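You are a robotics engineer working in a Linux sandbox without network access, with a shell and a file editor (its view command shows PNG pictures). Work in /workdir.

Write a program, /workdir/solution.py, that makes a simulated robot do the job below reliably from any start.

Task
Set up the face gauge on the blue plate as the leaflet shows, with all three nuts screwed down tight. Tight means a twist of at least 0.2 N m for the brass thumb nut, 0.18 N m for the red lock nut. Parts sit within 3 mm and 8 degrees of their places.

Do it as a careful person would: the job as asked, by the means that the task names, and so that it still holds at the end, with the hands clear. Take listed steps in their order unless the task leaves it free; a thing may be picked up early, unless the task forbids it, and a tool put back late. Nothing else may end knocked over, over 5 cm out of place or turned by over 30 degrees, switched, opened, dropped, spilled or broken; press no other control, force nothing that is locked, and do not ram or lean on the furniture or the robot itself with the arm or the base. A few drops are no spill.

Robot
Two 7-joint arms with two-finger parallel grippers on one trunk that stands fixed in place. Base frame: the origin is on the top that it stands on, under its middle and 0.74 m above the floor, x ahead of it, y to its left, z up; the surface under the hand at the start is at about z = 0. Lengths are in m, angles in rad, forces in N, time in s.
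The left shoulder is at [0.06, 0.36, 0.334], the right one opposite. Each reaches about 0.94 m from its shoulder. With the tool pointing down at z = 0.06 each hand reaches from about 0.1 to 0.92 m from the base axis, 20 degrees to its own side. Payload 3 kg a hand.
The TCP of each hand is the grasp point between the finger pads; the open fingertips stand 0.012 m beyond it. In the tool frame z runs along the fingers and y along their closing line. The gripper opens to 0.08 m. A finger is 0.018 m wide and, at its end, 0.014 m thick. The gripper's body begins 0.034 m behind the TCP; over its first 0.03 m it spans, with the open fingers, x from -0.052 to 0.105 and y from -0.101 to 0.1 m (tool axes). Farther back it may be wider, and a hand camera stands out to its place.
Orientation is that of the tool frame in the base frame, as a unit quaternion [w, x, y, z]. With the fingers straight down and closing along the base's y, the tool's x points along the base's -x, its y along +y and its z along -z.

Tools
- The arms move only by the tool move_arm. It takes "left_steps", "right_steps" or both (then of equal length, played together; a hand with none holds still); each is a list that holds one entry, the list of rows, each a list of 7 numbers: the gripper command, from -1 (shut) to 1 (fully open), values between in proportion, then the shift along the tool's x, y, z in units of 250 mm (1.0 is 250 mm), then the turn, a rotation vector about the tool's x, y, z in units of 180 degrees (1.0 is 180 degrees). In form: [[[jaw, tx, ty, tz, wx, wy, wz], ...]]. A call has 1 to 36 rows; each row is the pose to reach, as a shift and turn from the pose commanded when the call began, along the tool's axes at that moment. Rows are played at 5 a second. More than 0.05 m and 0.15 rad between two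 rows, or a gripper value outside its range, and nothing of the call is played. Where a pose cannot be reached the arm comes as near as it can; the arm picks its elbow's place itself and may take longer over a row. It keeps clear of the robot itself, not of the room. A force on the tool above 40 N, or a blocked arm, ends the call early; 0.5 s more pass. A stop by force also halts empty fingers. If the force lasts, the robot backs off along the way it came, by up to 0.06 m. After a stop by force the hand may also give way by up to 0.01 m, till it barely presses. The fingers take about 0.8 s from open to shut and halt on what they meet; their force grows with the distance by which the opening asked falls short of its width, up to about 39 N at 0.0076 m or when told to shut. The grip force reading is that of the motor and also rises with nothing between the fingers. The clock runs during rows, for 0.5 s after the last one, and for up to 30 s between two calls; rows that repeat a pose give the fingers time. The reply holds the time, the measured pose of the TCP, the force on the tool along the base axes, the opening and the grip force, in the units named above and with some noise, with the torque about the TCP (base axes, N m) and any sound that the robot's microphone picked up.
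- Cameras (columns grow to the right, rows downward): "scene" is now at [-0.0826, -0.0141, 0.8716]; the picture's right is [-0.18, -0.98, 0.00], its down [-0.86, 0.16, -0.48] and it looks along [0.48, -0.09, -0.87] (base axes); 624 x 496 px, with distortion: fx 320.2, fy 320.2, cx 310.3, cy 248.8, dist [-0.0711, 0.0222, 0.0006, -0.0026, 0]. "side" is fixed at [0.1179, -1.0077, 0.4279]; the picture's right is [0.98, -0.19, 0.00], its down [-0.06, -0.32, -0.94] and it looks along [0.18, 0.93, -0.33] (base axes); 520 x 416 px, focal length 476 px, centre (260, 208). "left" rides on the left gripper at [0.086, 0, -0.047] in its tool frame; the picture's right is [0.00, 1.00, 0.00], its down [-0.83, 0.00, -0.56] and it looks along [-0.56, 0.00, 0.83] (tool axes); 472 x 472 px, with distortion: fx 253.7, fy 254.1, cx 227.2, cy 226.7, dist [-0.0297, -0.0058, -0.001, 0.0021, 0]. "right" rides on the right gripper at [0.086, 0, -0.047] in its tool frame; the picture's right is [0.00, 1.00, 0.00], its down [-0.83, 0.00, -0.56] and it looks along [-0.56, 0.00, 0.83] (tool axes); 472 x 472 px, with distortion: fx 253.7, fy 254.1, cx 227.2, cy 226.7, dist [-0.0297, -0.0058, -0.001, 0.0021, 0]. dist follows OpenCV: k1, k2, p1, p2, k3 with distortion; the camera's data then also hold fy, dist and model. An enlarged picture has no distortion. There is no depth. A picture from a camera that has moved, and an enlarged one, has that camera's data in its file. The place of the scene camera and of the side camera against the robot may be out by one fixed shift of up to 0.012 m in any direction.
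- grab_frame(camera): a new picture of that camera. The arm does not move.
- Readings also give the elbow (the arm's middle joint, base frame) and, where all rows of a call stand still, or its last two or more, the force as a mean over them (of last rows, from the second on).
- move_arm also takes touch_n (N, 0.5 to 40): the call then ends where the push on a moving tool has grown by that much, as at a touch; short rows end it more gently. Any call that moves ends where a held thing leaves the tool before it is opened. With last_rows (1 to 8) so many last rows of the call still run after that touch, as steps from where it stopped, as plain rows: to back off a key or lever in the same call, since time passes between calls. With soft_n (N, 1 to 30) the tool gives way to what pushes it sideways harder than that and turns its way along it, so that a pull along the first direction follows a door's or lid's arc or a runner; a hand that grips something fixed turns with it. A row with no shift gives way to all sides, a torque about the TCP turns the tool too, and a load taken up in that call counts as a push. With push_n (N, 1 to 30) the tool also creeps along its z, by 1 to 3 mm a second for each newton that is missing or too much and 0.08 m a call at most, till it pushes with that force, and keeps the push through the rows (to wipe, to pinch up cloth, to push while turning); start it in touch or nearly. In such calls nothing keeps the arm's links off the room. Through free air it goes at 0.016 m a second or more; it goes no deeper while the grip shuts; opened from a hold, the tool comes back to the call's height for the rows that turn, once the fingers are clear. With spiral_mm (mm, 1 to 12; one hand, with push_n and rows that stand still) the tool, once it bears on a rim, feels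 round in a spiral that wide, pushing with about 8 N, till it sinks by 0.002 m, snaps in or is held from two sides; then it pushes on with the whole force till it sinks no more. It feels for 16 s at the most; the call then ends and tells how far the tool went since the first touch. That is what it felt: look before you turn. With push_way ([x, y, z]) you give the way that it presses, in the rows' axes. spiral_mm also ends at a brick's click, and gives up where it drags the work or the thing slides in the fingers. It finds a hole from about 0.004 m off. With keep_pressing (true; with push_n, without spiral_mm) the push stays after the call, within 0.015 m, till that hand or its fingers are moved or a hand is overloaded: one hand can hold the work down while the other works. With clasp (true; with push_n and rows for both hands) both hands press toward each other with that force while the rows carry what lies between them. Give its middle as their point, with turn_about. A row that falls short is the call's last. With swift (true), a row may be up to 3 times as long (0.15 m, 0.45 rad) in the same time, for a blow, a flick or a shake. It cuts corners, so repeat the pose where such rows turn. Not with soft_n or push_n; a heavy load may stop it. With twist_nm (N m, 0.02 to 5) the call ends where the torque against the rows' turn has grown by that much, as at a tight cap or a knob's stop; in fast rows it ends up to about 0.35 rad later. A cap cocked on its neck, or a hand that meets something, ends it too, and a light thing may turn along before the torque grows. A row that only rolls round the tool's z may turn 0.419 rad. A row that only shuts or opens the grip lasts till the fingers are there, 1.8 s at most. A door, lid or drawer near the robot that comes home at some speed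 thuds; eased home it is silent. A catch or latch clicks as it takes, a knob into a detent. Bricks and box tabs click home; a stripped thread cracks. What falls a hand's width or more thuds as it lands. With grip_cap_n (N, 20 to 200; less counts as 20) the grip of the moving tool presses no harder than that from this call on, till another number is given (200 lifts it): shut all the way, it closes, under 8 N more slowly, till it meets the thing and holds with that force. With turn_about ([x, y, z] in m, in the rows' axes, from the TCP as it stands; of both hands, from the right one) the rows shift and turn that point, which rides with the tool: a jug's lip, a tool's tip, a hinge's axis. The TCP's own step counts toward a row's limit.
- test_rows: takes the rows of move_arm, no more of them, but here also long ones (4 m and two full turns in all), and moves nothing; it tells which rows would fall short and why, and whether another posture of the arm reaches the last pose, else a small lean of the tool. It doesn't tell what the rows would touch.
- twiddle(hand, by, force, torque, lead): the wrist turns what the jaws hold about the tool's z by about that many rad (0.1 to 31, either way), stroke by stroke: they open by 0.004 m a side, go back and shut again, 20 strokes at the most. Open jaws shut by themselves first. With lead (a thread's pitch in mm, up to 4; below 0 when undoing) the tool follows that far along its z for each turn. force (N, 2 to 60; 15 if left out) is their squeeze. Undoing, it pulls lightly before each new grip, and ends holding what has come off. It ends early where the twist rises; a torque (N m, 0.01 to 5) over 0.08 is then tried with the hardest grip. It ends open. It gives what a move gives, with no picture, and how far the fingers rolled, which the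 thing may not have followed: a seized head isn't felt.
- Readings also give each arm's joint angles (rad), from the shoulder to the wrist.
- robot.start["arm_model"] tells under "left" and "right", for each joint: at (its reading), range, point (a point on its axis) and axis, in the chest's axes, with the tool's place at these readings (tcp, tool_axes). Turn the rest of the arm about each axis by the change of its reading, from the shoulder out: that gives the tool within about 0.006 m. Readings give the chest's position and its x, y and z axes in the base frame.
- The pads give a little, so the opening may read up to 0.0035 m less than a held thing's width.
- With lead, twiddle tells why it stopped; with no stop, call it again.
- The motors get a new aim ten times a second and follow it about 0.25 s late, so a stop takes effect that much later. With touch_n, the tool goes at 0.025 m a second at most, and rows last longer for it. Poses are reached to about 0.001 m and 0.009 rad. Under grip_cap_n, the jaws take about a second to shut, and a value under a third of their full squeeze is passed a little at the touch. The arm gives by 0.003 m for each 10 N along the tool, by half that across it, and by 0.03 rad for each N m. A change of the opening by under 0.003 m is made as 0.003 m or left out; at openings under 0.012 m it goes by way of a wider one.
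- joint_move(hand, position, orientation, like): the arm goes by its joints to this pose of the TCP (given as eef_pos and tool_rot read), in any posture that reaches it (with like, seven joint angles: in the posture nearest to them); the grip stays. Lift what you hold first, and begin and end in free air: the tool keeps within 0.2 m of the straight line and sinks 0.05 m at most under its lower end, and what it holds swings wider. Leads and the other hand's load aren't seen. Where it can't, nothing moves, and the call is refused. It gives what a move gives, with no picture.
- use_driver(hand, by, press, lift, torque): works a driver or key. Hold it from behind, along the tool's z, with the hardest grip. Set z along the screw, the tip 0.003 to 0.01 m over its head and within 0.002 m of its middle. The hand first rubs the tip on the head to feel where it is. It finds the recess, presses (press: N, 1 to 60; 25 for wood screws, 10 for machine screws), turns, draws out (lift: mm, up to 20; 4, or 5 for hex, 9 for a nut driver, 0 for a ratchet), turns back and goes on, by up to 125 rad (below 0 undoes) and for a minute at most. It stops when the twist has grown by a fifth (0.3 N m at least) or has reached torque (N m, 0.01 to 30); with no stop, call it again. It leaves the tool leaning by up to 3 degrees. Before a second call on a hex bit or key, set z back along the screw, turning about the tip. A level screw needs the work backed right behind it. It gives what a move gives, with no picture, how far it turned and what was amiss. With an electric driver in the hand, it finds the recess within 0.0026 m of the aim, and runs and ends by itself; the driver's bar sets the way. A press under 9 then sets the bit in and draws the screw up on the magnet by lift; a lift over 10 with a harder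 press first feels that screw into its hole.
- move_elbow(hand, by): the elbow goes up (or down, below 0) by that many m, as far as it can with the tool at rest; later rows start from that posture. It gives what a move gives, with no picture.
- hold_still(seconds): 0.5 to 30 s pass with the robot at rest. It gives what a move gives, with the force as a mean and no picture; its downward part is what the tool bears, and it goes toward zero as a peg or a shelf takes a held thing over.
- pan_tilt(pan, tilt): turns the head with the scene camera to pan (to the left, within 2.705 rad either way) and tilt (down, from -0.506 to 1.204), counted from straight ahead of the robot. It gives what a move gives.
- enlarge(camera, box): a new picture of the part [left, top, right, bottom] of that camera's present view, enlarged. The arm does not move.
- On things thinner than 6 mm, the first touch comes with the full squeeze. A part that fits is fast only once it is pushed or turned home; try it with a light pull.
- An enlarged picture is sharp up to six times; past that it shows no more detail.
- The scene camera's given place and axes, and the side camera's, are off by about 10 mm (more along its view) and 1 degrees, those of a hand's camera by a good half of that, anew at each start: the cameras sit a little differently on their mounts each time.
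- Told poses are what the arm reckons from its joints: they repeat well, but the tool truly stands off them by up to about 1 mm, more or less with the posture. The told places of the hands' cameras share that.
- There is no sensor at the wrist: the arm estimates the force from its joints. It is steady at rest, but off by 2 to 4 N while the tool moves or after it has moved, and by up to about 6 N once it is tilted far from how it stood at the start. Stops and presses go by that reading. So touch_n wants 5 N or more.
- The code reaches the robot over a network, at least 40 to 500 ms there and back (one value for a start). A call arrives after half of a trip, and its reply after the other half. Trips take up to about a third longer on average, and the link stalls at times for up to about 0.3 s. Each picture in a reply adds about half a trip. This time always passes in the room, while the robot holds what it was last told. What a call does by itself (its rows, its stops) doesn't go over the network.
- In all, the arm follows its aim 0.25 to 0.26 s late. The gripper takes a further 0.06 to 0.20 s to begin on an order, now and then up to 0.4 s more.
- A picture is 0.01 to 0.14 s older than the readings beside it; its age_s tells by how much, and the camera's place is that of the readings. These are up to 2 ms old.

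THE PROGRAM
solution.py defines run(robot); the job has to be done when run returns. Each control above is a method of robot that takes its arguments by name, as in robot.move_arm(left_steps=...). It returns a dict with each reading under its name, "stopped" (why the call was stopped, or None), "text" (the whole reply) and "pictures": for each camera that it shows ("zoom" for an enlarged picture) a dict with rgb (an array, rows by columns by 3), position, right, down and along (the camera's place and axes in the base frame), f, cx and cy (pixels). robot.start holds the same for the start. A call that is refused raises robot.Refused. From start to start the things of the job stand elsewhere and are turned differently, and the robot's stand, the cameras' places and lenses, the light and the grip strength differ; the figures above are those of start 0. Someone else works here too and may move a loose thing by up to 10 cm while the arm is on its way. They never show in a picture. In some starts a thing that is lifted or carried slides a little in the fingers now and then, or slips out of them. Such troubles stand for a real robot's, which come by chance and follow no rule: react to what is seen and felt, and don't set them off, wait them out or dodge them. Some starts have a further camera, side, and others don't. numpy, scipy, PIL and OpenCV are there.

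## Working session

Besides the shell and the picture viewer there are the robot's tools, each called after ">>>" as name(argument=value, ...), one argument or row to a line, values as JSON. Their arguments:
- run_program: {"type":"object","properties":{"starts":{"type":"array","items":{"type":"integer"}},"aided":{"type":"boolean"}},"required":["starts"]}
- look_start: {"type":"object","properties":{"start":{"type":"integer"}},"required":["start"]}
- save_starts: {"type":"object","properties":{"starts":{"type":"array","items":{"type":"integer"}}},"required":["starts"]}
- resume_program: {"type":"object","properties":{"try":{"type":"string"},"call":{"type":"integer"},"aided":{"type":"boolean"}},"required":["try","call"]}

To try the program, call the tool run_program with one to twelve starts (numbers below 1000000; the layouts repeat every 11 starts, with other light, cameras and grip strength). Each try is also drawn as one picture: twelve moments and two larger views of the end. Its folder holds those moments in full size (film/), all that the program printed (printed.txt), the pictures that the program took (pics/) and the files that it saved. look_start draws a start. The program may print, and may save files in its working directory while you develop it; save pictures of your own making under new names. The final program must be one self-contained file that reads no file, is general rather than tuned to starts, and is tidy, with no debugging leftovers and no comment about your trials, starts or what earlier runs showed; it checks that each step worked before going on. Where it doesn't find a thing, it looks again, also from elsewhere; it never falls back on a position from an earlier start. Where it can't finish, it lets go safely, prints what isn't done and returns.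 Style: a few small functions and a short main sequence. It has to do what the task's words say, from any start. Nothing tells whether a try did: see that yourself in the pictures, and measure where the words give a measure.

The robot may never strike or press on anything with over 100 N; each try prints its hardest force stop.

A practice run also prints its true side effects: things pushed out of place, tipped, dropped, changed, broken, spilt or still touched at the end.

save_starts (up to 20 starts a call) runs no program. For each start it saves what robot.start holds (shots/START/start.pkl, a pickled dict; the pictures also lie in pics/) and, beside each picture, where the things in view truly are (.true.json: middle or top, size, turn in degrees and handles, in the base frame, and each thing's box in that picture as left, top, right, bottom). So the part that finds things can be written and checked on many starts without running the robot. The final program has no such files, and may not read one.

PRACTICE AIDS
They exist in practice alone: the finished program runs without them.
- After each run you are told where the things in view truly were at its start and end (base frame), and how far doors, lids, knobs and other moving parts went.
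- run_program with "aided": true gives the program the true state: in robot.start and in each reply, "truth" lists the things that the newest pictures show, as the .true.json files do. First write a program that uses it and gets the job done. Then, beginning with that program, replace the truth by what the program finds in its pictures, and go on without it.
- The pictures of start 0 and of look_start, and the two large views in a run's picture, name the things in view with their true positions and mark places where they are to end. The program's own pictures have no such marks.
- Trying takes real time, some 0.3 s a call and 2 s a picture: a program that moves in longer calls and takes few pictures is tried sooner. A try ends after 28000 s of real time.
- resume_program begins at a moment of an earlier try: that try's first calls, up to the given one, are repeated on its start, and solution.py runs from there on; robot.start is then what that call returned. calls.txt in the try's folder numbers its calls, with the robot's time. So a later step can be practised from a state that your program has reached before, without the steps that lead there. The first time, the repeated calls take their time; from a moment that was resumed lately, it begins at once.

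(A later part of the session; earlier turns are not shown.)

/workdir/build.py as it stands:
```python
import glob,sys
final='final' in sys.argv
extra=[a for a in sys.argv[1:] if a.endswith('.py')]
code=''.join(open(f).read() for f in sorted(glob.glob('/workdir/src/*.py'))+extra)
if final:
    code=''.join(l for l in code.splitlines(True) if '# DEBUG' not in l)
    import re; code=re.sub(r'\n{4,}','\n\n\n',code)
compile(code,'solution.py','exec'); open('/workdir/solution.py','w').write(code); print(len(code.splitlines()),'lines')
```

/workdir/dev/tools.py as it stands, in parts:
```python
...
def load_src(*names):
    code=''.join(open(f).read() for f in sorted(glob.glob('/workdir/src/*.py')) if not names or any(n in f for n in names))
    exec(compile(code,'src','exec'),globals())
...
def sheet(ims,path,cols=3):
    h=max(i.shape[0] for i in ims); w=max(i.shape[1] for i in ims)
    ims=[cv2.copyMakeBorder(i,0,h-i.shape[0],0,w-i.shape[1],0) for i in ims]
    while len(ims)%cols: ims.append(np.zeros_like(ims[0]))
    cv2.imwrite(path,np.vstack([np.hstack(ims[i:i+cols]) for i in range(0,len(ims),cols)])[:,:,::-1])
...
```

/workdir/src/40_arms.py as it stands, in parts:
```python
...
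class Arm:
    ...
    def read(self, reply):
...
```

>>> run_program(
  starts=[110,111,112,113,114,115,116,117,118,119,120],
  aided=true,
)

```text
start 110: the program ran to its end; ended at 12 s after 11 calls; force stops 0; side effects: none; picture: runs/009_start110/film.png
truly, at the start (base frame, m): rest button middle [0.146, 0.073, 0.012], turned 83.0 degrees; rest button middle [0.204, -0.111, 0.012], turned -16.0 degrees; rest button middle [0.353, 0.062, 0.006], turned 91.0 degrees; centring pilot middle [0.308, 0.009, 0.019], turned 44.0 degrees; green-banded ring middle [0.447, -0.402, 0.008], turned -4.0 degrees; riser sleeve middle [0.289, -0.276, 0.014], turned -121.0 degrees; strap clamp middle [0.138, -0.066, 0.006], turned -81.0 degrees; riser sleeve middle [0.382, -0.468, 0.014], turned -30.0 degrees; strap clamp middle [0.474, -0.173, 0.006], turned -56.0 degrees; square column middle [0.307, 0.102, 0.056], turned -91.0 degrees; dial gauge middle [0.462, -0.019, 0.015], turned -128.0 degrees; brass thumb nut middle [0.321, -0.401, 0.008], turned 93.0 degrees; brass thumb nut middle [0.174, -0.157, 0.008], turned 173.0 degrees; red lock nut middle [0.416, -0.319, 0.008], turned -51.0 degrees; leaflet middle [0.628, -0.205, 0.133], turned -90.0 degrees; dial stand middle [0.425, 0.09, 0.025], turned -90.0 degrees
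truly, at the end (base frame, m): rest button middle [0.146, 0.073, 0.012], turned 83.0 degrees; rest button middle [0.204, -0.111, 0.012], turned -16.0 degrees; rest button middle [0.353, 0.062, 0.006], turned 91.0 degrees; centring pilot middle [0.308, 0.009, 0.019], turned 44.0 degrees; green-banded ring middle [0.447, -0.402, 0.008], turned -4.0 degrees; riser sleeve middle [0.289, -0.276, 0.014], turned -121.0 degrees; strap clamp middle [0.138, -0.066, 0.006], turned -81.0 degrees; riser sleeve middle [0.382, -0.468, 0.014], turned -30.0 degrees; strap clamp middle [0.474, -0.173, 0.006], turned -56.0 degrees; square column middle [0.307, 0.102, 0.056], turned -91.0 degrees; dial gauge middle [0.462, -0.019, 0.015], turned -128.0 degrees; brass thumb nut middle [0.321, -0.401, 0.008], turned 93.0 degrees; brass thumb nut middle [0.174, -0.157, 0.008], turned 173.0 degrees; red lock nut middle [0.416, -0.319, 0.008], turned -51.0 degrees
[   1|  1] [0.6518, 0.1712, 0.2743]
[   4|  1] left True [-1.148, -0.346, 0.0, 2.196, -0.003, 1.295, -0.398] [0.2445, 0.7705, 0.4255]
[   4|  1] [0.4715, -0.3119, 0.3322]
[   6|  1] right True [-1.15, -0.351, -0.002, 2.203, 0.0, 1.286, -0.4] [0.243, -0.7707, 0.4256]
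[   9|  1] [-0.0894, 0.0, 0.8652] [0.4077, 0.0001, -0.9131] 1158.5
[  10|  1] [-0.0894, 0.0, 0.8652] [0.4077, 0.0001, -0.9131] 1144.1
[  12|  1] [-0.0894, 0.0, 0.8652] [0.4077, 0.0001, -0.9131] 1147.5
[  13|  1] [-0.0894, 0.0, 0.8652] [0.4077, 0.0001, -0.9131] 1135.1
[  14|  1] [-0.0894, 0.0, 0.8652] [0.4077, 0.0001, -0.9131] 1173.1
[  15|  1] [-0.0894, 0.0, 0.8652] [0.4077, 0.0001, -0.9131] 1157.7

start 111: the program ran to its end; ended at 10 s after 10 calls; force stops 0; side effects: none; picture: runs/009_start111/film.png
truly, at the start (base frame, m): rest button middle [0.135, 0.172, 0.012], turned 163.0 degrees; rest button middle [0.457, 0.045, 0.012], turned -16.0 degrees; rest button middle [0.412, 0.122, 0.012], turned -98.0 degrees; centring pilot middle [0.426, 0.324, 0.025], turned -140.0 degrees; green-banded ring middle [0.132, -0.081, 0.008], turned 12.0 degrees; riser sleeve middle [0.398, -0.341, 0.014], turned -44.0 degrees; strap clamp middle [0.116, 0.083, 0.006], turned 141.0 degrees; riser sleeve middle [0.212, -0.268, 0.014], turned 145.0 degrees; strap clamp middle [0.373, -0.239, 0.006], turned 159.0 degrees; square column middle [0.269, 0.181, 0.056], turned -88.0 degrees; dial gauge middle [0.449, -0.063, 0.015], turned 174.0 degrees; brass thumb nut middle [0.2, -0.056, 0.008], turned 37.0 degrees; brass thumb nut middle [0.366, -0.419, 0.008], turned 122.0 degrees; red lock nut middle [0.191, -0.199, 0.008], turned -117.0 degrees; leaflet middle [0.628, -0.076, 0.133], turned -91.0 degrees; dial stand middle [0.425, 0.19, 0.025], turned -90.0 degrees
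truly, at the end (base frame, m): rest button middle [0.135, 0.172, 0.012], turned 163.0 degrees; rest button middle [0.457, 0.045, 0.012], turned -16.0 degrees; rest button middle [0.412, 0.122, 0.012], turned -98.0 degrees; centring pilot middle [0.426, 0.324, 0.025], turned -140.0 degrees; green-banded ring middle [0.132, -0.081, 0.008], turned 12.0 degrees; riser sleeve middle [0.398, -0.341, 0.014], turned -44.0 degrees; strap clamp middle [0.116, 0.083, 0.006], turned 141.0 degrees; riser sleeve middle [0.212, -0.268, 0.014], turned 145.0 degrees; strap clamp middle [0.373, -0.239, 0.006], turned 159.0 degrees; square column middle [0.269, 0.181, 0.056], turned -88.0 degrees; dial gauge middle [0.449, -0.063, 0.015], turned 174.0 degrees; brass thumb nut middle [0.2, -0.056, 0.008], turned 37.0 degrees; brass thumb nut middle [0.366, -0.419, 0.008], turned 122.0 degrees; red lock nut middle [0.191, -0.199, 0.008], turned -117.0 degrees
[   1|  1] [0.5531, 0.3711, 0.2948]
[   2|  1] left True [-1.15, -0.353, 0.0, 2.201, -0.002, 1.288, -0.401] [0.2431, 0.7702, 0.4262]
[   2|  1] [0.6701, -0.162, 0.3074]
[   4|  1] right True [-1.152, -0.351, 0.002, 2.201, 0.003, 1.288, -0.403] [0.2434, -0.7701, 0.4261]
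[   9|  1] [-0.0893, -0.0001, 0.8653] [0.4086, -0.0005, -0.9127] 1154.5
[  10|  1] [-0.0893, -0.0001, 0.8653] [0.4086, -0.0005, -0.9127] 1146.5
[  11|  1] [-0.0893, -0.0001, 0.8653] [0.4086, -0.0005, -0.9127] 1140.9
[  13|  1] [-0.0893, -0.0001, 0.8653] [0.4086, -0.0005, -0.9127] 1131.0
[  14|  1] [-0.0893, -0.0001, 0.8653] [0.4086, -0.0005, -0.9127] 1170.6
[  16|  1] [-0.0893, -0.0001, 0.8653] [0.4086, -0.0005, -0.9127] 1160.3

start 112: the program ran to its end; ended at 12 s after 11 calls; force stops 0; side effects: none; picture: runs/009_start112/film.png
truly, at the start (base frame, m): rest button middle [0.249, 0.206, 0.012], turned 35.0 degrees; rest button middle [0.441, 0.183, 0.012], turned 104.0 degrees; rest button middle [0.16, 0.258, 0.012], turned 139.0 degrees; centring pilot middle [0.393, 0.405, 0.025], turned 50.0 degrees; green-banded ring middle [0.275, -0.127, 0.008], turned -81.0 degrees; riser sleeve middle [0.14, 0.12, 0.014], turned -130.0 degrees; strap clamp middle [0.347, -0.255, 0.006], turned 36.0 degrees; riser sleeve middle [0.059, -0.189, 0.014], turned 32.0 degrees; strap clamp middle [0.457, 0.017, 0.006], turned 89.0 degrees; square column middle [0.331, 0.302, 0.056], turned -90.0 degrees; dial gauge middle [0.192, 0.296, 0.015], turned 90.0 degrees; brass thumb nut middle [0.211, 0.1, 0.008], turned 23.0 degrees; brass thumb nut middle [0.143, 0.062, 0.008], turned -138.0 degrees; red lock nut middle [0.178, -0.04, 0.008], turned -156.0 degrees; leaflet middle [0.616, 0.118, 0.133], turned -87.0 degrees; pin rack middle [0.306, 0.316, 0.011], turned -90.0 degrees
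truly, at the end (base frame, m): rest button middle [0.249, 0.206, 0.012], turned 35.0 degrees; rest button middle [0.441, 0.183, 0.012], turned 104.0 degrees; rest button middle [0.16, 0.258, 0.012], turned 139.0 degrees; centring pilot middle [0.393, 0.405, 0.025], turned 50.0 degrees; green-banded ring middle [0.275, -0.127, 0.008], turned -81.0 degrees; riser sleeve middle [0.14, 0.12, 0.014], turned -130.0 degrees; strap clamp middle [0.347, -0.255, 0.006], turned 36.0 degrees; riser sleeve middle [0.059, -0.189, 0.014], turned 32.0 degrees; strap clamp middle [0.457, 0.017, 0.006], turned 89.0 degrees; square column middle [0.331, 0.302, 0.056], turned -90.0 degrees; dial gauge middle [0.192, 0.296, 0.015], turned 90.0 degrees; brass thumb nut middle [0.211, 0.1, 0.008], turned 23.0 degrees; brass thumb nut middle [0.143, 0.062, 0.008], turned -138.0 degrees; red lock nut middle [0.178, -0.04, 0.008], turned -156.0 degrees
[   1|  1] [0.3132, 0.4167, 0.3205]
[   2|  1] left True [-1.148, -0.349, -0.002, 2.201, 0.002, 1.29, -0.401] [0.2437, 0.7702, 0.4255]
[   2|  1] [0.4851, 0.0147, 0.3048]
[   7|  1] right True [-1.147, -0.349, -0.002, 2.197, -0.003, 1.293, -0.4] [0.243, -0.7707, 0.4262]
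[  12|  1] [-0.0893, 0.0001, 0.8653] [0.4082, 0.0007, -0.9129] 1156.1
[  13|  1] [-0.0893, 0.0001, 0.8653] [0.4082, 0.0007, -0.9129] 1144.9
[  14|  1] [-0.0893, 0.0001, 0.8653] [0.4082, 0.0007, -0.9129] 1142.5
[  15|  1] [-0.0893, 0.0001, 0.8653] [0.4082, 0.0007, -0.9129] 1132.9
[  17|  1] [-0.0893, 0.0001, 0.8653] [0.4082, 0.0007, -0.9129] 1172.5
[  18|  1] [-0.0893, 0.0001, 0.8653] [0.4082, 0.0007, -0.9129] 1158.1

start 113: the program ran to its end; ended at 12 s after 10 calls; force stops 0; side effects: none; picture: runs/009_start113/film.png
truly, at the start (base frame, m): rest button middle [0.128, 0.251, 0.012], turned -125.0 degrees; rest button middle [0.175, 0.032, 0.006], turned 90.0 degrees; rest button middle [0.398, -0.041, 0.012], turned -115.0 degrees; centring pilot middle [0.147, 0.086, 0.012], turned 90.0 degrees; green-banded ring middle [0.181, -0.348, 0.008], turned -165.0 degrees; riser sleeve middle [0.118, 0.119, 0.014], turned 168.0 degrees; strap clamp middle [0.231, -0.138, 0.006], turned 116.0 degrees; riser sleeve middle [0.14, -0.061, 0.014], turned 137.0 degrees; strap clamp middle [0.106, 0.021, 0.006], turned 146.0 degrees; square column middle [0.259, 0.277, 0.056], turned -84.0 degrees; dial gauge middle [0.344, 0.018, 0.042], turned 131.0 degrees; brass thumb nut middle [0.343, -0.113, 0.008], turned -173.0 degrees; brass thumb nut middle [0.194, -0.221, 0.008], turned 96.0 degrees; red lock nut middle [0.068, -0.187, 0.008], turned -3.0 degrees; leaflet middle [0.556, -0.109, 0.133], turned -97.0 degrees; dial stand middle [0.375, 0.24, 0.025], turned -90.0 degrees
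truly, at the end (base frame, m): rest button middle [0.128, 0.251, 0.012], turned -125.0 degrees; rest button middle [0.175, 0.032, 0.006], turned 90.0 degrees; rest button middle [0.398, -0.041, 0.012], turned -115.0 degrees; centring pilot middle [0.147, 0.086, 0.012], turned 90.0 degrees; green-banded ring middle [0.181, -0.348, 0.008], turned -165.0 degrees; riser sleeve middle [0.118, 0.119, 0.014], turned 168.0 degrees; strap clamp middle [0.231, -0.138, 0.006], turned 116.0 degrees; riser sleeve middle [0.14, -0.061, 0.014], turned 137.0 degrees; strap clamp middle [0.106, 0.021, 0.006], turned 146.0 degrees; square column middle [0.259, 0.277, 0.056], turned -84.0 degrees; dial gauge middle [0.344, 0.018, 0.042], turned 131.0 degrees; brass thumb nut middle [0.343, -0.113, 0.008], turned -173.0 degrees; brass thumb nut middle [0.194, -0.221, 0.008], turned 96.0 degrees; red lock nut middle [0.068, -0.187, 0.008], turned -3.0 degrees
[   1|  1] [0.4795, 0.4191, 0.3324]
[   2|  1] left True [-1.152, -0.349, 0.0, 2.197, 0.002, 1.292, -0.401] [0.2436, 0.7707, 0.4259]
[   2|  1] [0.6065, -0.1246, 0.2978]
[   4|  1] right True [-1.147, -0.349, -0.003, 2.197, 0.0, 1.295, -0.405] [0.2428, -0.7698, 0.4257]
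[   8|  1] [-0.0892, 0.0001, 0.8655] [0.4097, 0.0006, -0.9122] 1153.0
[   9|  1] [-0.0892, 0.0001, 0.8655] [0.4097, 0.0006, -0.9122] 1144.8
[  10|  1] [-0.0892, 0.0001, 0.8655] [0.4097, 0.0006, -0.9122] 1139.9
[  11|  1] [-0.0892, 0.0001, 0.8655] [0.4097, 0.0006, -0.9122] 1129.8
[  12|  1] [-0.0892, 0.0001, 0.8655] [0.4097, 0.0006, -0.9122] 1169.4
[  14|  1] [-0.0892, 0.0001, 0.8655] [0.4097, 0.0006, -0.9122] 1158.7

start 114: the program ran to its end; ended at 11 s after 10 calls; force stops 0; side effects: none; picture: runs/009_start114/film.png
truly, at the start (base frame, m): rest button middle [0.2, 0.225, 0.012], turned -22.0 degrees; rest button middle [0.34, 0.109, 0.006], turned 180.0 degrees; rest button middle [0.224, -0.027, 0.012], turned 124.0 degrees; centring pilot middle [0.464, 0.08, 0.025], turned 108.0 degrees; green-banded ring middle [0.291, -0.201, 0.008], turned 55.0 degrees; riser sleeve middle [0.184, -0.266, 0.014], turned 94.0 degrees; strap clamp middle [0.383, -0.187, 0.006], turned -71.0 degrees; riser sleeve middle [0.266, -0.114, 0.014], turned 135.0 degrees; strap clamp middle [0.227, -0.319, 0.006], turned 92.0 degrees; square column middle [0.331, 0.202, 0.056], turned -92.0 degrees; dial gauge middle [0.469, -0.098, 0.015], turned 162.0 degrees; brass thumb nut middle [0.17, -0.024, 0.008], turned -26.0 degrees; brass thumb nut middle [0.073, -0.143, 0.008], turned 78.0 degrees; red lock nut middle [0.186, -0.087, 0.008], turned 54.0 degrees; leaflet middle [0.62, -0.124, 0.133], turned -89.0 degrees; dial stand middle [0.425, 0.19, 0.025], turned -90.0 degrees
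truly, at the end (base frame, m): rest button middle [0.2, 0.225, 0.012], turned -22.0 degrees; rest button middle [0.224, -0.027, 0.012], turned 124.0 degrees; centring pilot middle [0.464, 0.08, 0.025], turned 108.0 degrees; green-banded ring middle [0.291, -0.201, 0.008], turned 55.0 degrees; riser sleeve middle [0.184, -0.266, 0.014], turned 94.0 degrees; strap clamp middle [0.383, -0.187, 0.006], turned -71.0 degrees; riser sleeve middle [0.266, -0.114, 0.014], turned 135.0 degrees; strap clamp middle [0.227, -0.319, 0.006], turned 92.0 degrees; square column middle [0.331, 0.202, 0.056], turned -92.0 degrees; dial gauge middle [0.469, -0.098, 0.015], turned 162.0 degrees; brass thumb nut middle [0.17, -0.024, 0.008], turned -26.0 degrees; brass thumb nut middle [0.073, -0.143, 0.008], turned 78.0 degrees; red lock nut middle [0.186, -0.087, 0.008], turned 54.0 degrees
[   1|  1] [0.5727, 0.2572, 0.3557]
[   3|  1] left True [-1.152, -0.351, 0.002, 2.199, -0.002, 1.29, -0.401] [0.243, 0.7703, 0.4258]
[   3|  1] [0.6135, -0.1639, 0.3408]
[   5|  1] right True [-1.147, -0.349, -0.003, 2.197, -0.003, 1.295, -0.401] [0.2428, -0.7703, 0.426]
[   9|  1] [-0.0895, -0.0001, 0.8652] [0.4069, -0.0006, -0.9135] 1157.9
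[  11|  1] [-0.0895, -0.0001, 0.8652] [0.4069, -0.0006, -0.9135] 1145.3
[  12|  1] [-0.0895, -0.0001, 0.8652] [0.4069, -0.0006, -0.9135] 1145.2
[  14|  1] [-0.0895, -0.0001, 0.8652] [0.4069, -0.0006, -0.9135] 1135.9
[  16|  1] [-0.0895, -0.0001, 0.8652] [0.4069, -0.0006, -0.9135] 1173.6
[  17|  1] [-0.0895, -0.0001, 0.8652] [0.4069, -0.0006, -0.9135] 1158.9

start 115: the program ran to its end; ended at 10 s after 10 calls; force stops 0; side effects: none; picture: runs/009_start115/film.png
truly, at the start (base frame, m): rest button middle [0.214, 0.1, 0.012], turned -4.0 degrees; rest button middle [0.346, 0.297, 0.012], turned 121.0 degrees; rest button middle [0.477, 0.212, 0.012], turned 95.0 degrees; centring pilot middle [0.089, 0.002, 0.025], turned 29.0 degrees; green-banded ring middle [0.434, -0.452, 0.008], turned 149.0 degrees; riser sleeve middle [0.425, -0.118, 0.014], turned -43.0 degrees; strap clamp middle [0.154, -0.019, 0.006], turned -12.0 degrees; riser sleeve middle [0.201, -0.167, 0.014], turned 101.0 degrees; strap clamp middle [0.298, -0.317, 0.006], turned -19.0 degrees; square column middle [0.319, 0.166, 0.056], turned -89.0 degrees; dial gauge middle [0.441, -0.036, 0.031], turned 84.0 degrees; brass thumb nut middle [0.351, -0.24, 0.008], turned -90.0 degrees; brass thumb nut middle [0.275, -0.407, 0.008], turned 63.0 degrees; red lock nut middle [0.085, -0.227, 0.008], turned 119.0 degrees; leaflet middle [0.609, -0.117, 0.133], turned -91.0 degrees; dial stand middle [0.425, 0.14, 0.025], turned -90.0 degrees
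truly, at the end (base frame, m): rest button middle [0.214, 0.1, 0.012], turned -4.0 degrees; rest button middle [0.346, 0.297, 0.012], turned 121.0 degrees; rest button middle [0.477, 0.212, 0.012], turned 95.0 degrees; centring pilot middle [0.089, 0.002, 0.025], turned 29.0 degrees; green-banded ring middle [0.434, -0.452, 0.008], turned 149.0 degrees; riser sleeve middle [0.425, -0.118, 0.014], turned -43.0 degrees; strap clamp middle [0.154, -0.019, 0.006], turned -12.0 degrees; riser sleeve middle [0.201, -0.167, 0.014], turned 101.0 degrees; strap clamp middle [0.298, -0.317, 0.006], turned -19.0 degrees; square column middle [0.319, 0.166, 0.056], turned -89.0 degrees; dial gauge middle [0.441, -0.036, 0.031], turned 84.0 degrees; brass thumb nut middle [0.351, -0.24, 0.008], turned -90.0 degrees; brass thumb nut middle [0.275, -0.407, 0.008], turned 63.0 degrees; red lock nut middle [0.085, -0.227, 0.008], turned 119.0 degrees
[   1|  1] [0.5132, 0.1691, 0.3211]
[   3|  1] left True [-1.147, -0.349, -0.005, 2.201, 0.002, 1.292, -0.403] [0.2429, 0.77, 0.4255]
[   3|  1] [0.4734, -0.2957, 0.2825]
[   5|  1] right True [-1.154, -0.353, 0.002, 2.203, 0.003, 1.286, -0.405] [0.243, -0.7703, 0.4257]
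[  10|  1] [-0.0895, -0.0001, 0.8652] [0.4077, -0.0004, -0.9131] 1160.3
[  11|  1] [-0.0895, -0.0001, 0.8652] [0.4077, -0.0004, -0.9131] 1149.5
[  13|  1] [-0.0895, -0.0001, 0.8652] [0.4077, -0.0004, -0.9131] 1147.6
[  14|  1] [-0.0895, -0.0001, 0.8652] [0.4077, -0.0004, -0.9131] 1138.1
[  15|  1] [-0.0895, -0.0001, 0.8652] [0.4077, -0.0004, -0.9131] 1176.7
[  16|  1] [-0.0895, -0.0001, 0.8652] [0.4077, -0.0004, -0.9131] 1163.3

start 116: the program ran to its end; ended at 11 s after 11 calls; force stops 0; side effects: none; picture: runs/009_start116/film.png
truly, at the start (base frame, m): rest button middle [0.429, 0.164, 0.012], turned 51.0 degrees; rest button middle [0.534, 0.27, 0.012], turned -166.0 degrees; rest button middle [0.337, 0.193, 0.012], turned 161.0 degrees; centring pilot middle [0.399, 0.388, 0.025], turned 131.0 degrees; green-banded ring middle [0.142, 0.154, 0.008], turned -141.0 degrees; riser sleeve middle [0.236, -0.045, 0.014], turned -118.0 degrees; strap clamp middle [0.175, -0.257, 0.006], turned -43.0 degrees; riser sleeve middle [0.435, -0.237, 0.014], turned 150.0 degrees; strap clamp middle [0.356, -0.225, 0.006], turned 124.0 degrees; square column middle [0.277, 0.286, 0.056], turned -86.0 degrees; dial gauge middle [0.352, -0.021, 0.042], turned 44.0 degrees; brass thumb nut middle [0.167, 0.018, 0.008], turned 53.0 degrees; brass thumb nut middle [0.267, -0.094, 0.008], turned 164.0 degrees; red lock nut middle [0.088, -0.071, 0.008], turned -132.0 degrees; leaflet middle [0.595, -0.062, 0.133], turned -87.0 degrees; dial stand middle [0.425, 0.29, 0.025], turned -90.0 degrees
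truly, at the end (base frame, m): rest button middle [0.429, 0.164, 0.012], turned 51.0 degrees; rest button middle [0.534, 0.27, 0.012], turned -166.0 degrees; rest button middle [0.337, 0.193, 0.012], turned 161.0 degrees; centring pilot middle [0.399, 0.388, 0.025], turned 131.0 degrees; green-banded ring middle [0.142, 0.154, 0.008], turned -141.0 degrees; riser sleeve middle [0.236, -0.045, 0.014], turned -118.0 degrees; strap clamp middle [0.175, -0.257, 0.006], turned -43.0 degrees; riser sleeve middle [0.435, -0.237, 0.014], turned 150.0 degrees; strap clamp middle [0.356, -0.225, 0.006], turned 124.0 degrees; square column middle [0.277, 0.286, 0.056], turned -86.0 degrees; dial gauge middle [0.352, -0.021, 0.042], turned 44.0 degrees; brass thumb nut middle [0.167, 0.018, 0.008], turned 53.0 degrees; brass thumb nut middle [0.267, -0.094, 0.008], turned 164.0 degrees; red lock nut middle [0.088, -0.071, 0.008], turned -132.0 degrees
[   1|  1] [0.4696, 0.3225, 0.3459]
[   3|  1] left True [-1.148, -0.351, -0.002, 2.201, -0.002, 1.29, -0.403] [0.2432, 0.7702, 0.4257]
[   3|  1] [0.5586, -0.0166, 0.3214]
[   7|  1] right True [-1.147, -0.351, -0.002, 2.201, 0.0, 1.292, -0.396] [0.244, -0.7696, 0.4258]
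[  11|  1] [-0.0893, 0.0001, 0.8654] [0.4096, 0.0006, -0.9123] 1157.3
[  12|  1] [-0.0893, 0.0001, 0.8654] [0.4096, 0.0006, -0.9123] 1142.1
[  13|  1] [-0.0893, 0.0001, 0.8654] [0.4096, 0.0006, -0.9123] 1144.7
[  14|  1] [-0.0893, 0.0001, 0.8654] [0.4096, 0.0006, -0.9123] 1133.1
[  14|  1] [-0.0893, 0.0001, 0.8654] [0.4096, 0.0006, -0.9123] 1171.4
[  15|  1] [-0.0893, 0.0001, 0.8654] [0.4096, 0.0006, -0.9123] 1155.3

start 117: the program ran to its end; ended at 14 s after 10 calls; force stops 0; side effects: none; picture: runs/009_start117/film.png
truly, at the start (base frame, m): rest button middle [0.119, 0.032, 0.012], turned 35.0 degrees; rest button middle [0.377, 0.331, 0.012], turned -175.0 degrees; rest button middle [0.446, 0.054, 0.012], turned 112.0 degrees; centring pilot middle [0.079, 0.195, 0.025], turned 142.0 degrees; green-banded ring middle [-0.024, -0.18, 0.008], turned 2.0 degrees; riser sleeve middle [0.391, 0.037, 0.014], turned 166.0 degrees; strap clamp middle [0.251, -0.235, 0.006], turned -118.0 degrees; riser sleeve middle [0.302, -0.093, 0.014], turned 108.0 degrees; strap clamp middle [0.159, -0.164, 0.006], turned 119.0 degrees; square column middle [0.265, 0.255, 0.056], turned -90.0 degrees; dial gauge middle [0.345, 0.157, 0.015], turned 59.0 degrees; brass thumb nut middle [0.356, -0.119, 0.008], turned 31.0 degrees; brass thumb nut middle [0.309, -0.232, 0.008], turned -139.0 degrees; red lock nut middle [0.357, -0.172, 0.008], turned -57.0 degrees; leaflet middle [0.583, 0.01, 0.133], turned -90.0 degrees; dial stand middle [0.375, 0.24, 0.025], turned -90.0 degrees
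truly, at the end (base frame, m): rest button middle [0.119, 0.032, 0.012], turned 35.0 degrees; rest button middle [0.377, 0.331, 0.012], turned -175.0 degrees; rest button middle [0.446, 0.054, 0.012], turned 112.0 degrees; centring pilot middle [0.079, 0.195, 0.025], turned 142.0 degrees; green-banded ring middle [-0.024, -0.18, 0.008], turned 2.0 degrees; riser sleeve middle [0.391, 0.037, 0.014], turned 166.0 degrees; strap clamp middle [0.251, -0.235, 0.006], turned -118.0 degrees; riser sleeve middle [0.302, -0.093, 0.014], turned 108.0 degrees; strap clamp middle [0.159, -0.164, 0.006], turned 119.0 degrees; square column middle [0.265, 0.255, 0.056], turned -90.0 degrees; dial gauge middle [0.345, 0.157, 0.015], turned 59.0 degrees; brass thumb nut middle [0.356, -0.119, 0.008], turned 31.0 degrees; brass thumb nut middle [0.309, -0.232, 0.008], turned -139.0 degrees; red lock nut middle [0.357, -0.172, 0.008], turned -57.0 degrees
[   1|  1] [0.5466, 0.3097, 0.3476]
[   2|  1] left True [-1.148, -0.351, -0.002, 2.201, 0.0, 1.29, -0.403] [0.2436, 0.7702, 0.4259]
[   2|  1] [0.5729, -0.2166, 0.3565]
[   4|  1] right True [-1.154, -0.351, 0.002, 2.201, 0.005, 1.29, -0.408] [0.2434, -0.7701, 0.4261]
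[   9|  1] [-0.0893, 0.0, 0.8654] [0.4089, -0.0001, -0.9126] 1155.8
[  11|  1] [-0.0893, 0.0, 0.8654] [0.4089, -0.0001, -0.9126] 1148.0
[  13|  1] [-0.0893, 0.0, 0.8654] [0.4089, -0.0001, -0.9126] 1142.9
[  15|  1] [-0.0893, 0.0, 0.8654] [0.4089, -0.0001, -0.9126] 1133.3
[  16|  1] [-0.0893, 0.0, 0.8654] [0.4089, -0.0001, -0.9126] 1172.3
[  17|  1] [-0.0893, 0.0, 0.8654] [0.4089, -0.0001, -0.9126] 1162.3

start 118: the program ran to its end; ended at 9 s after 10 calls; force stops 0; side effects: none; picture: runs/009_start118/film.png
truly, at the start (base frame, m): rest button middle [0.142, -0.058, 0.012], turned -39.0 degrees; rest button middle [0.164, 0.028, 0.012], turned -24.0 degrees; rest button middle [0.448, 0.073, 0.012], turned 107.0 degrees; centring pilot middle [0.407, 0.051, 0.025], turned 67.0 degrees; green-banded ring middle [0.457, -0.031, 0.008], turned -117.0 degrees; riser sleeve middle [0.181, -0.013, 0.014], turned -68.0 degrees; strap clamp middle [0.192, -0.13, 0.006], turned -27.0 degrees; riser sleeve middle [0.331, -0.207, 0.014], turned 22.0 degrees; strap clamp middle [0.245, -0.233, 0.006], turned -117.0 degrees; square column middle [0.315, 0.17, 0.056], turned -101.0 degrees; dial gauge middle [0.095, 0.05, 0.015], turned 77.0 degrees; brass thumb nut middle [0.356, -0.253, 0.008], turned -167.0 degrees; brass thumb nut middle [0.349, -0.337, 0.008], turned -149.0 degrees; red lock nut middle [0.419, -0.208, 0.008], turned -27.0 degrees; leaflet middle [0.625, -0.203, 0.133], turned -87.0 degrees; dial stand middle [0.425, 0.14, 0.025], turned -90.0 degrees
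truly, at the end (base frame, m): rest button middle [0.142, -0.058, 0.012], turned -39.0 degrees; rest button middle [0.164, 0.028, 0.012], turned -24.0 degrees; rest button middle [0.448, 0.073, 0.012], turned 107.0 degrees; centring pilot middle [0.407, 0.051, 0.025], turned 67.0 degrees; green-banded ring middle [0.457, -0.031, 0.008], turned -117.0 degrees; riser sleeve middle [0.181, -0.013, 0.014], turned -68.0 degrees; strap clamp middle [0.192, -0.13, 0.006], turned -27.0 degrees; riser sleeve middle [0.331, -0.207, 0.014], turned 22.0 degrees; strap clamp middle [0.245, -0.233, 0.006], turned -117.0 degrees; square column middle [0.315, 0.17, 0.056], turned -101.0 degrees; dial gauge middle [0.095, 0.05, 0.015], turned 77.0 degrees; brass thumb nut middle [0.356, -0.253, 0.008], turned -167.0 degrees; brass thumb nut middle [0.349, -0.337, 0.008], turned -149.0 degrees; red lock nut middle [0.419, -0.208, 0.008], turned -27.0 degrees
[   1|  1] [0.6726, 0.1366, 0.2889]
[   2|  1] left True [-1.15, -0.351, 0.0, 2.201, 0.0, 1.29, -0.398] [0.2431, 0.77, 0.4257]
[   2|  1] [0.4843, -0.3497, 0.3251]
[   4|  1] right True [-1.148, -0.351, -0.003, 2.203, 0.002, 1.286, -0.403] [0.243, -0.7703, 0.4251]
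[   8|  1] [-0.0894, -0.0001, 0.8653] [0.4083, -0.0005, -0.9128] 1155.5
[   9|  1] [-0.0894, -0.0001, 0.8653] [0.4083, -0.0005, -0.9128] 1144.8
[  10|  1] [-0.0894, -0.0001, 0.8653] [0.4083, -0.0005, -0.9128] 1142.8
[  11|  1] [-0.0894, -0.0001, 0.8653] [0.4083, -0.0005, -0.9128] 1133.4
[  12|  1] [-0.0894, -0.0001, 0.8653] [0.4083, -0.0005, -0.9128] 1171.8
[  13|  1] [-0.0894, -0.0001, 0.8653] [0.4083, -0.0005, -0.9128] 1157.7

start 119: the program ran to its end; ended at 10 s after 10 calls; force stops 0; side effects: none; picture: runs/009_start119/film.png
truly, at the start (base frame, m): rest button middle [0.072, 0.202, 0.012], turned -175.0 degrees; rest button middle [0.373, 0.006, 0.012], turned -28.0 degrees; centring pilot middle [0.123, 0.196, 0.025], turned -16.0 degrees; green-banded ring middle [0.22, -0.36, 0.008], turned 138.0 degrees; riser sleeve middle [0.393, -0.129, 0.014], turned 150.0 degrees; strap clamp middle [0.261, -0.135, 0.006], turned 128.0 degrees; riser sleeve middle [0.323, -0.255, 0.014], turned -164.0 degrees; strap clamp middle [0.121, 0.091, 0.006], turned -140.0 degrees; square column middle [0.277, 0.242, 0.056], turned -85.0 degrees; dial gauge middle [0.324, 0.4, 0.015], turned -11.0 degrees; brass thumb nut middle [0.189, -0.246, 0.008], turned 174.0 degrees; brass thumb nut middle [0.054, -0.201, 0.008], turned 171.0 degrees; red lock nut middle [0.417, -0.178, 0.008], turned 16.0 degrees; leaflet middle [0.554, -0.098, 0.133], turned -89.0 degrees; dial stand middle [0.375, 0.24, 0.025], turned -90.0 degrees; pin rack middle [0.251, 0.255, 0.011], turned -85.0 degrees
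truly, at the end (base frame, m): rest button middle [0.193, 0.096, 0.012], turned 134.0 degrees; rest button middle [0.072, 0.202, 0.012], turned -175.0 degrees; rest button middle [0.373, 0.006, 0.012], turned -28.0 degrees; centring pilot middle [0.123, 0.196, 0.025], turned -16.0 degrees; green-banded ring middle [0.22, -0.36, 0.008], turned 138.0 degrees; riser sleeve middle [0.393, -0.129, 0.014], turned 150.0 degrees; strap clamp middle [0.261, -0.135, 0.006], turned 128.0 degrees; riser sleeve middle [0.323, -0.255, 0.014], turned -164.0 degrees; strap clamp middle [0.121, 0.091, 0.006], turned -140.0 degrees; square column middle [0.277, 0.242, 0.056], turned -85.0 degrees; dial gauge middle [0.324, 0.4, 0.015], turned -11.0 degrees; brass thumb nut middle [0.189, -0.246, 0.008], turned 174.0 degrees; brass thumb nut middle [0.054, -0.201, 0.008], turned 171.0 degrees; red lock nut middle [0.417, -0.178, 0.008], turned 16.0 degrees
[   1|  1] [0.4948, 0.3011, 0.2799]
[   2|  1] left True [-1.148, -0.347, -0.002, 2.197, 0.0, 1.295, -0.401] [0.2433, 0.77, 0.4261]
[   2|  1] [0.5541, -0.0796, 0.3133]
[   4|  1] right True [-1.15, -0.353, 0.0, 2.203, -0.003, 1.286, -0.401] [0.2425, -0.7706, 0.426]
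[   9|  1] [-0.0896, -0.0001, 0.8653] [0.4068, -0.0004, -0.9135] 1159.0
[  10|  1] [-0.0896, -0.0001, 0.8653] [0.4068, -0.0004, -0.9135] 1146.8
[  11|  1] [-0.0896, -0.0001, 0.8653] [0.4068, -0.0004, -0.9135] 1145.2
[  12|  1] [-0.0896, -0.0001, 0.8653] [0.4068, -0.0004, -0.9135] 1135.6
[  14|  1] [-0.0896, -0.0001, 0.8653] [0.4068, -0.0004, -0.9135] 1174.7
[  15|  1] [-0.0896, -0.0001, 0.8653] [0.4068, -0.0004, -0.9135] 1160.5

start 120: the program ran to its end; ended at 12 s after 10 calls; force stops 0; side effects: none; picture: runs/009_start120/film.png
truly, at the start (base frame, m): rest button middle [0.506, 0.298, 0.012], turned -49.0 degrees; rest button middle [0.162, 0.204, 0.012], turned 112.0 degrees; rest button middle [0.484, -0.012, 0.012], turned -146.0 degrees; centring pilot middle [0.221, -0.048, 0.025], turned 146.0 degrees; green-banded ring middle [0.279, -0.166, 0.008], turned -37.0 degrees; riser sleeve middle [0.163, -0.038, 0.014], turned -172.0 degrees; strap clamp middle [0.192, 0.073, 0.006], turned 98.0 degrees; riser sleeve middle [0.369, -0.315, 0.014], turned -35.0 degrees; strap clamp middle [0.464, -0.1, 0.006], turned -26.0 degrees; square column middle [0.322, 0.22, 0.056], turned -83.0 degrees; dial gauge middle [0.328, -0.175, 0.015], turned 8.0 degrees; brass thumb nut middle [0.377, -0.456, 0.008], turned 137.0 degrees; brass thumb nut middle [0.078, -0.215, 0.008], turned -57.0 degrees; red lock nut middle [0.413, -0.196, 0.008], turned 17.0 degrees; leaflet middle [0.62, -0.082, 0.133], turned -91.0 degrees; dial stand middle [0.425, 0.19, 0.025], turned -90.0 degrees
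truly, at the end (base frame, m): rest button middle [0.506, 0.298, 0.012], turned -49.0 degrees; rest button middle [0.162, 0.204, 0.012], turned 112.0 degrees; rest button middle [0.484, -0.012, 0.012], turned -146.0 degrees; centring pilot middle [0.221, -0.048, 0.025], turned 146.0 degrees; green-banded ring middle [0.279, -0.166, 0.008], turned -37.0 degrees; riser sleeve middle [0.163, -0.038, 0.014], turned -172.0 degrees; strap clamp middle [0.192, 0.073, 0.006], turned 98.0 degrees; riser sleeve middle [0.369, -0.315, 0.014], turned -35.0 degrees; strap clamp middle [0.464, -0.1, 0.006], turned -26.0 degrees; square column middle [0.322, 0.22, 0.056], turned -83.0 degrees; dial gauge middle [0.328, -0.175, 0.015], turned 8.0 degrees; brass thumb nut middle [0.377, -0.456, 0.008], turned 137.0 degrees; brass thumb nut middle [0.078, -0.215, 0.008], turned -57.0 degrees; red lock nut middle [0.413, -0.196, 0.008], turned 17.0 degrees
[   1|  1] [0.4935, 0.315, 0.2851]
[   2|  1] left True [-1.145, -0.347, -0.005, 2.199, -0.002, 1.29, -0.396] [0.2436, 0.7708, 0.4249]
[   2|  1] [0.5554, -0.1716, 0.3398]
[   4|  1] right True [-1.154, -0.351, 0.002, 2.199, 0.0, 1.293, -0.403] [0.2427, -0.7698, 0.4263]
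[   8|  1] [-0.0893, -0.0001, 0.8654] [0.4086, -0.001, -0.9127] 1152.4
[  10|  1] [-0.0893, -0.0001, 0.8654] [0.4086, -0.001, -0.9127] 1141.5
[  12|  1] [-0.0893, -0.0001, 0.8654] [0.4086, -0.001, -0.9127] 1139.0
[  13|  1] [-0.0893, -0.0001, 0.8654] [0.4086, -0.001, -0.9127] 1129.3
[  15|  1] [-0.0893, -0.0001, 0.8654] [0.4086, -0.001, -0.9127] 1168.9
[  16|  1] [-0.0893, -0.0001, 0.8654] [0.4086, -0.001, -0.9127] 1154.6
```

```bash
cd /workdir && cat > src/05_debug.py <<'E'


import pickle, time, os  # DEBUG
T0, RECORD = time.time(), []  # DEBUG
def log(*a):  # DEBUG
    if "OFFLINE" in globals(): return print(*[np.round(x, 4).tolist() if isinstance(x, (np.ndarray, float, np.floating)) else x for x in a]) if OFFLINE else None  # DEBUG
    with open("log.txt", "a") as f: print(f"[{time.time() - T0:4.0f}|{time.process_time():3.0f}]", *[np.round(x, 4).tolist() if isinstance(x, (np.ndarray, float, np.floating)) else x for x in a], file=f)  # DEBUG
def record(view):  # DEBUG
    RECORD.append(1); view.number = len(RECORD)  # DEBUG
    if "OFFLINE" not in globals(): pickle.dump(dict(camera=view.camera, png=cv2.imencode(".png", view.rgb)[1], f=view.f, centre=view.centre, told=view.told, pose=view.pose, tool=getattr(view, "tool", None), width=getattr(view, "width", None)), open(f"view_{view.number:03d}.pkl", "wb"))  # DEBUG
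E
sed -i '1s/^/OFFLINE=True\n/' dev/tools.py
cat >> dev/tools.py <<'E'
def load_views(run,start=None):
    d=glob.glob(f'/workdir/runs/{run:03d}_start{"*" if start is None else start}')[0]
    return {v.number:v for v in map(load_view,sorted(glob.glob(d+'/view_*.pkl')))}
E
cat > dev/t9.py <<'E'
exec(open('/workdir/dev/tools.py').read()); load_src()
ims=[load_views(9,n)[1].rgb for n in range(110,121)]; print(ims[0].shape)
sheet([ims[i][40:760,200:1150] for i in (0,3,5,8)],'view/a.png',2)
sheet([cv2.resize(i,None,fx=.33,fy=.33,interpolation=cv2.INTER_AREA) for i in ims],'view/b.png',4)
E
python dev/t9.py
```

```text
(1022, 1493, 3)
```

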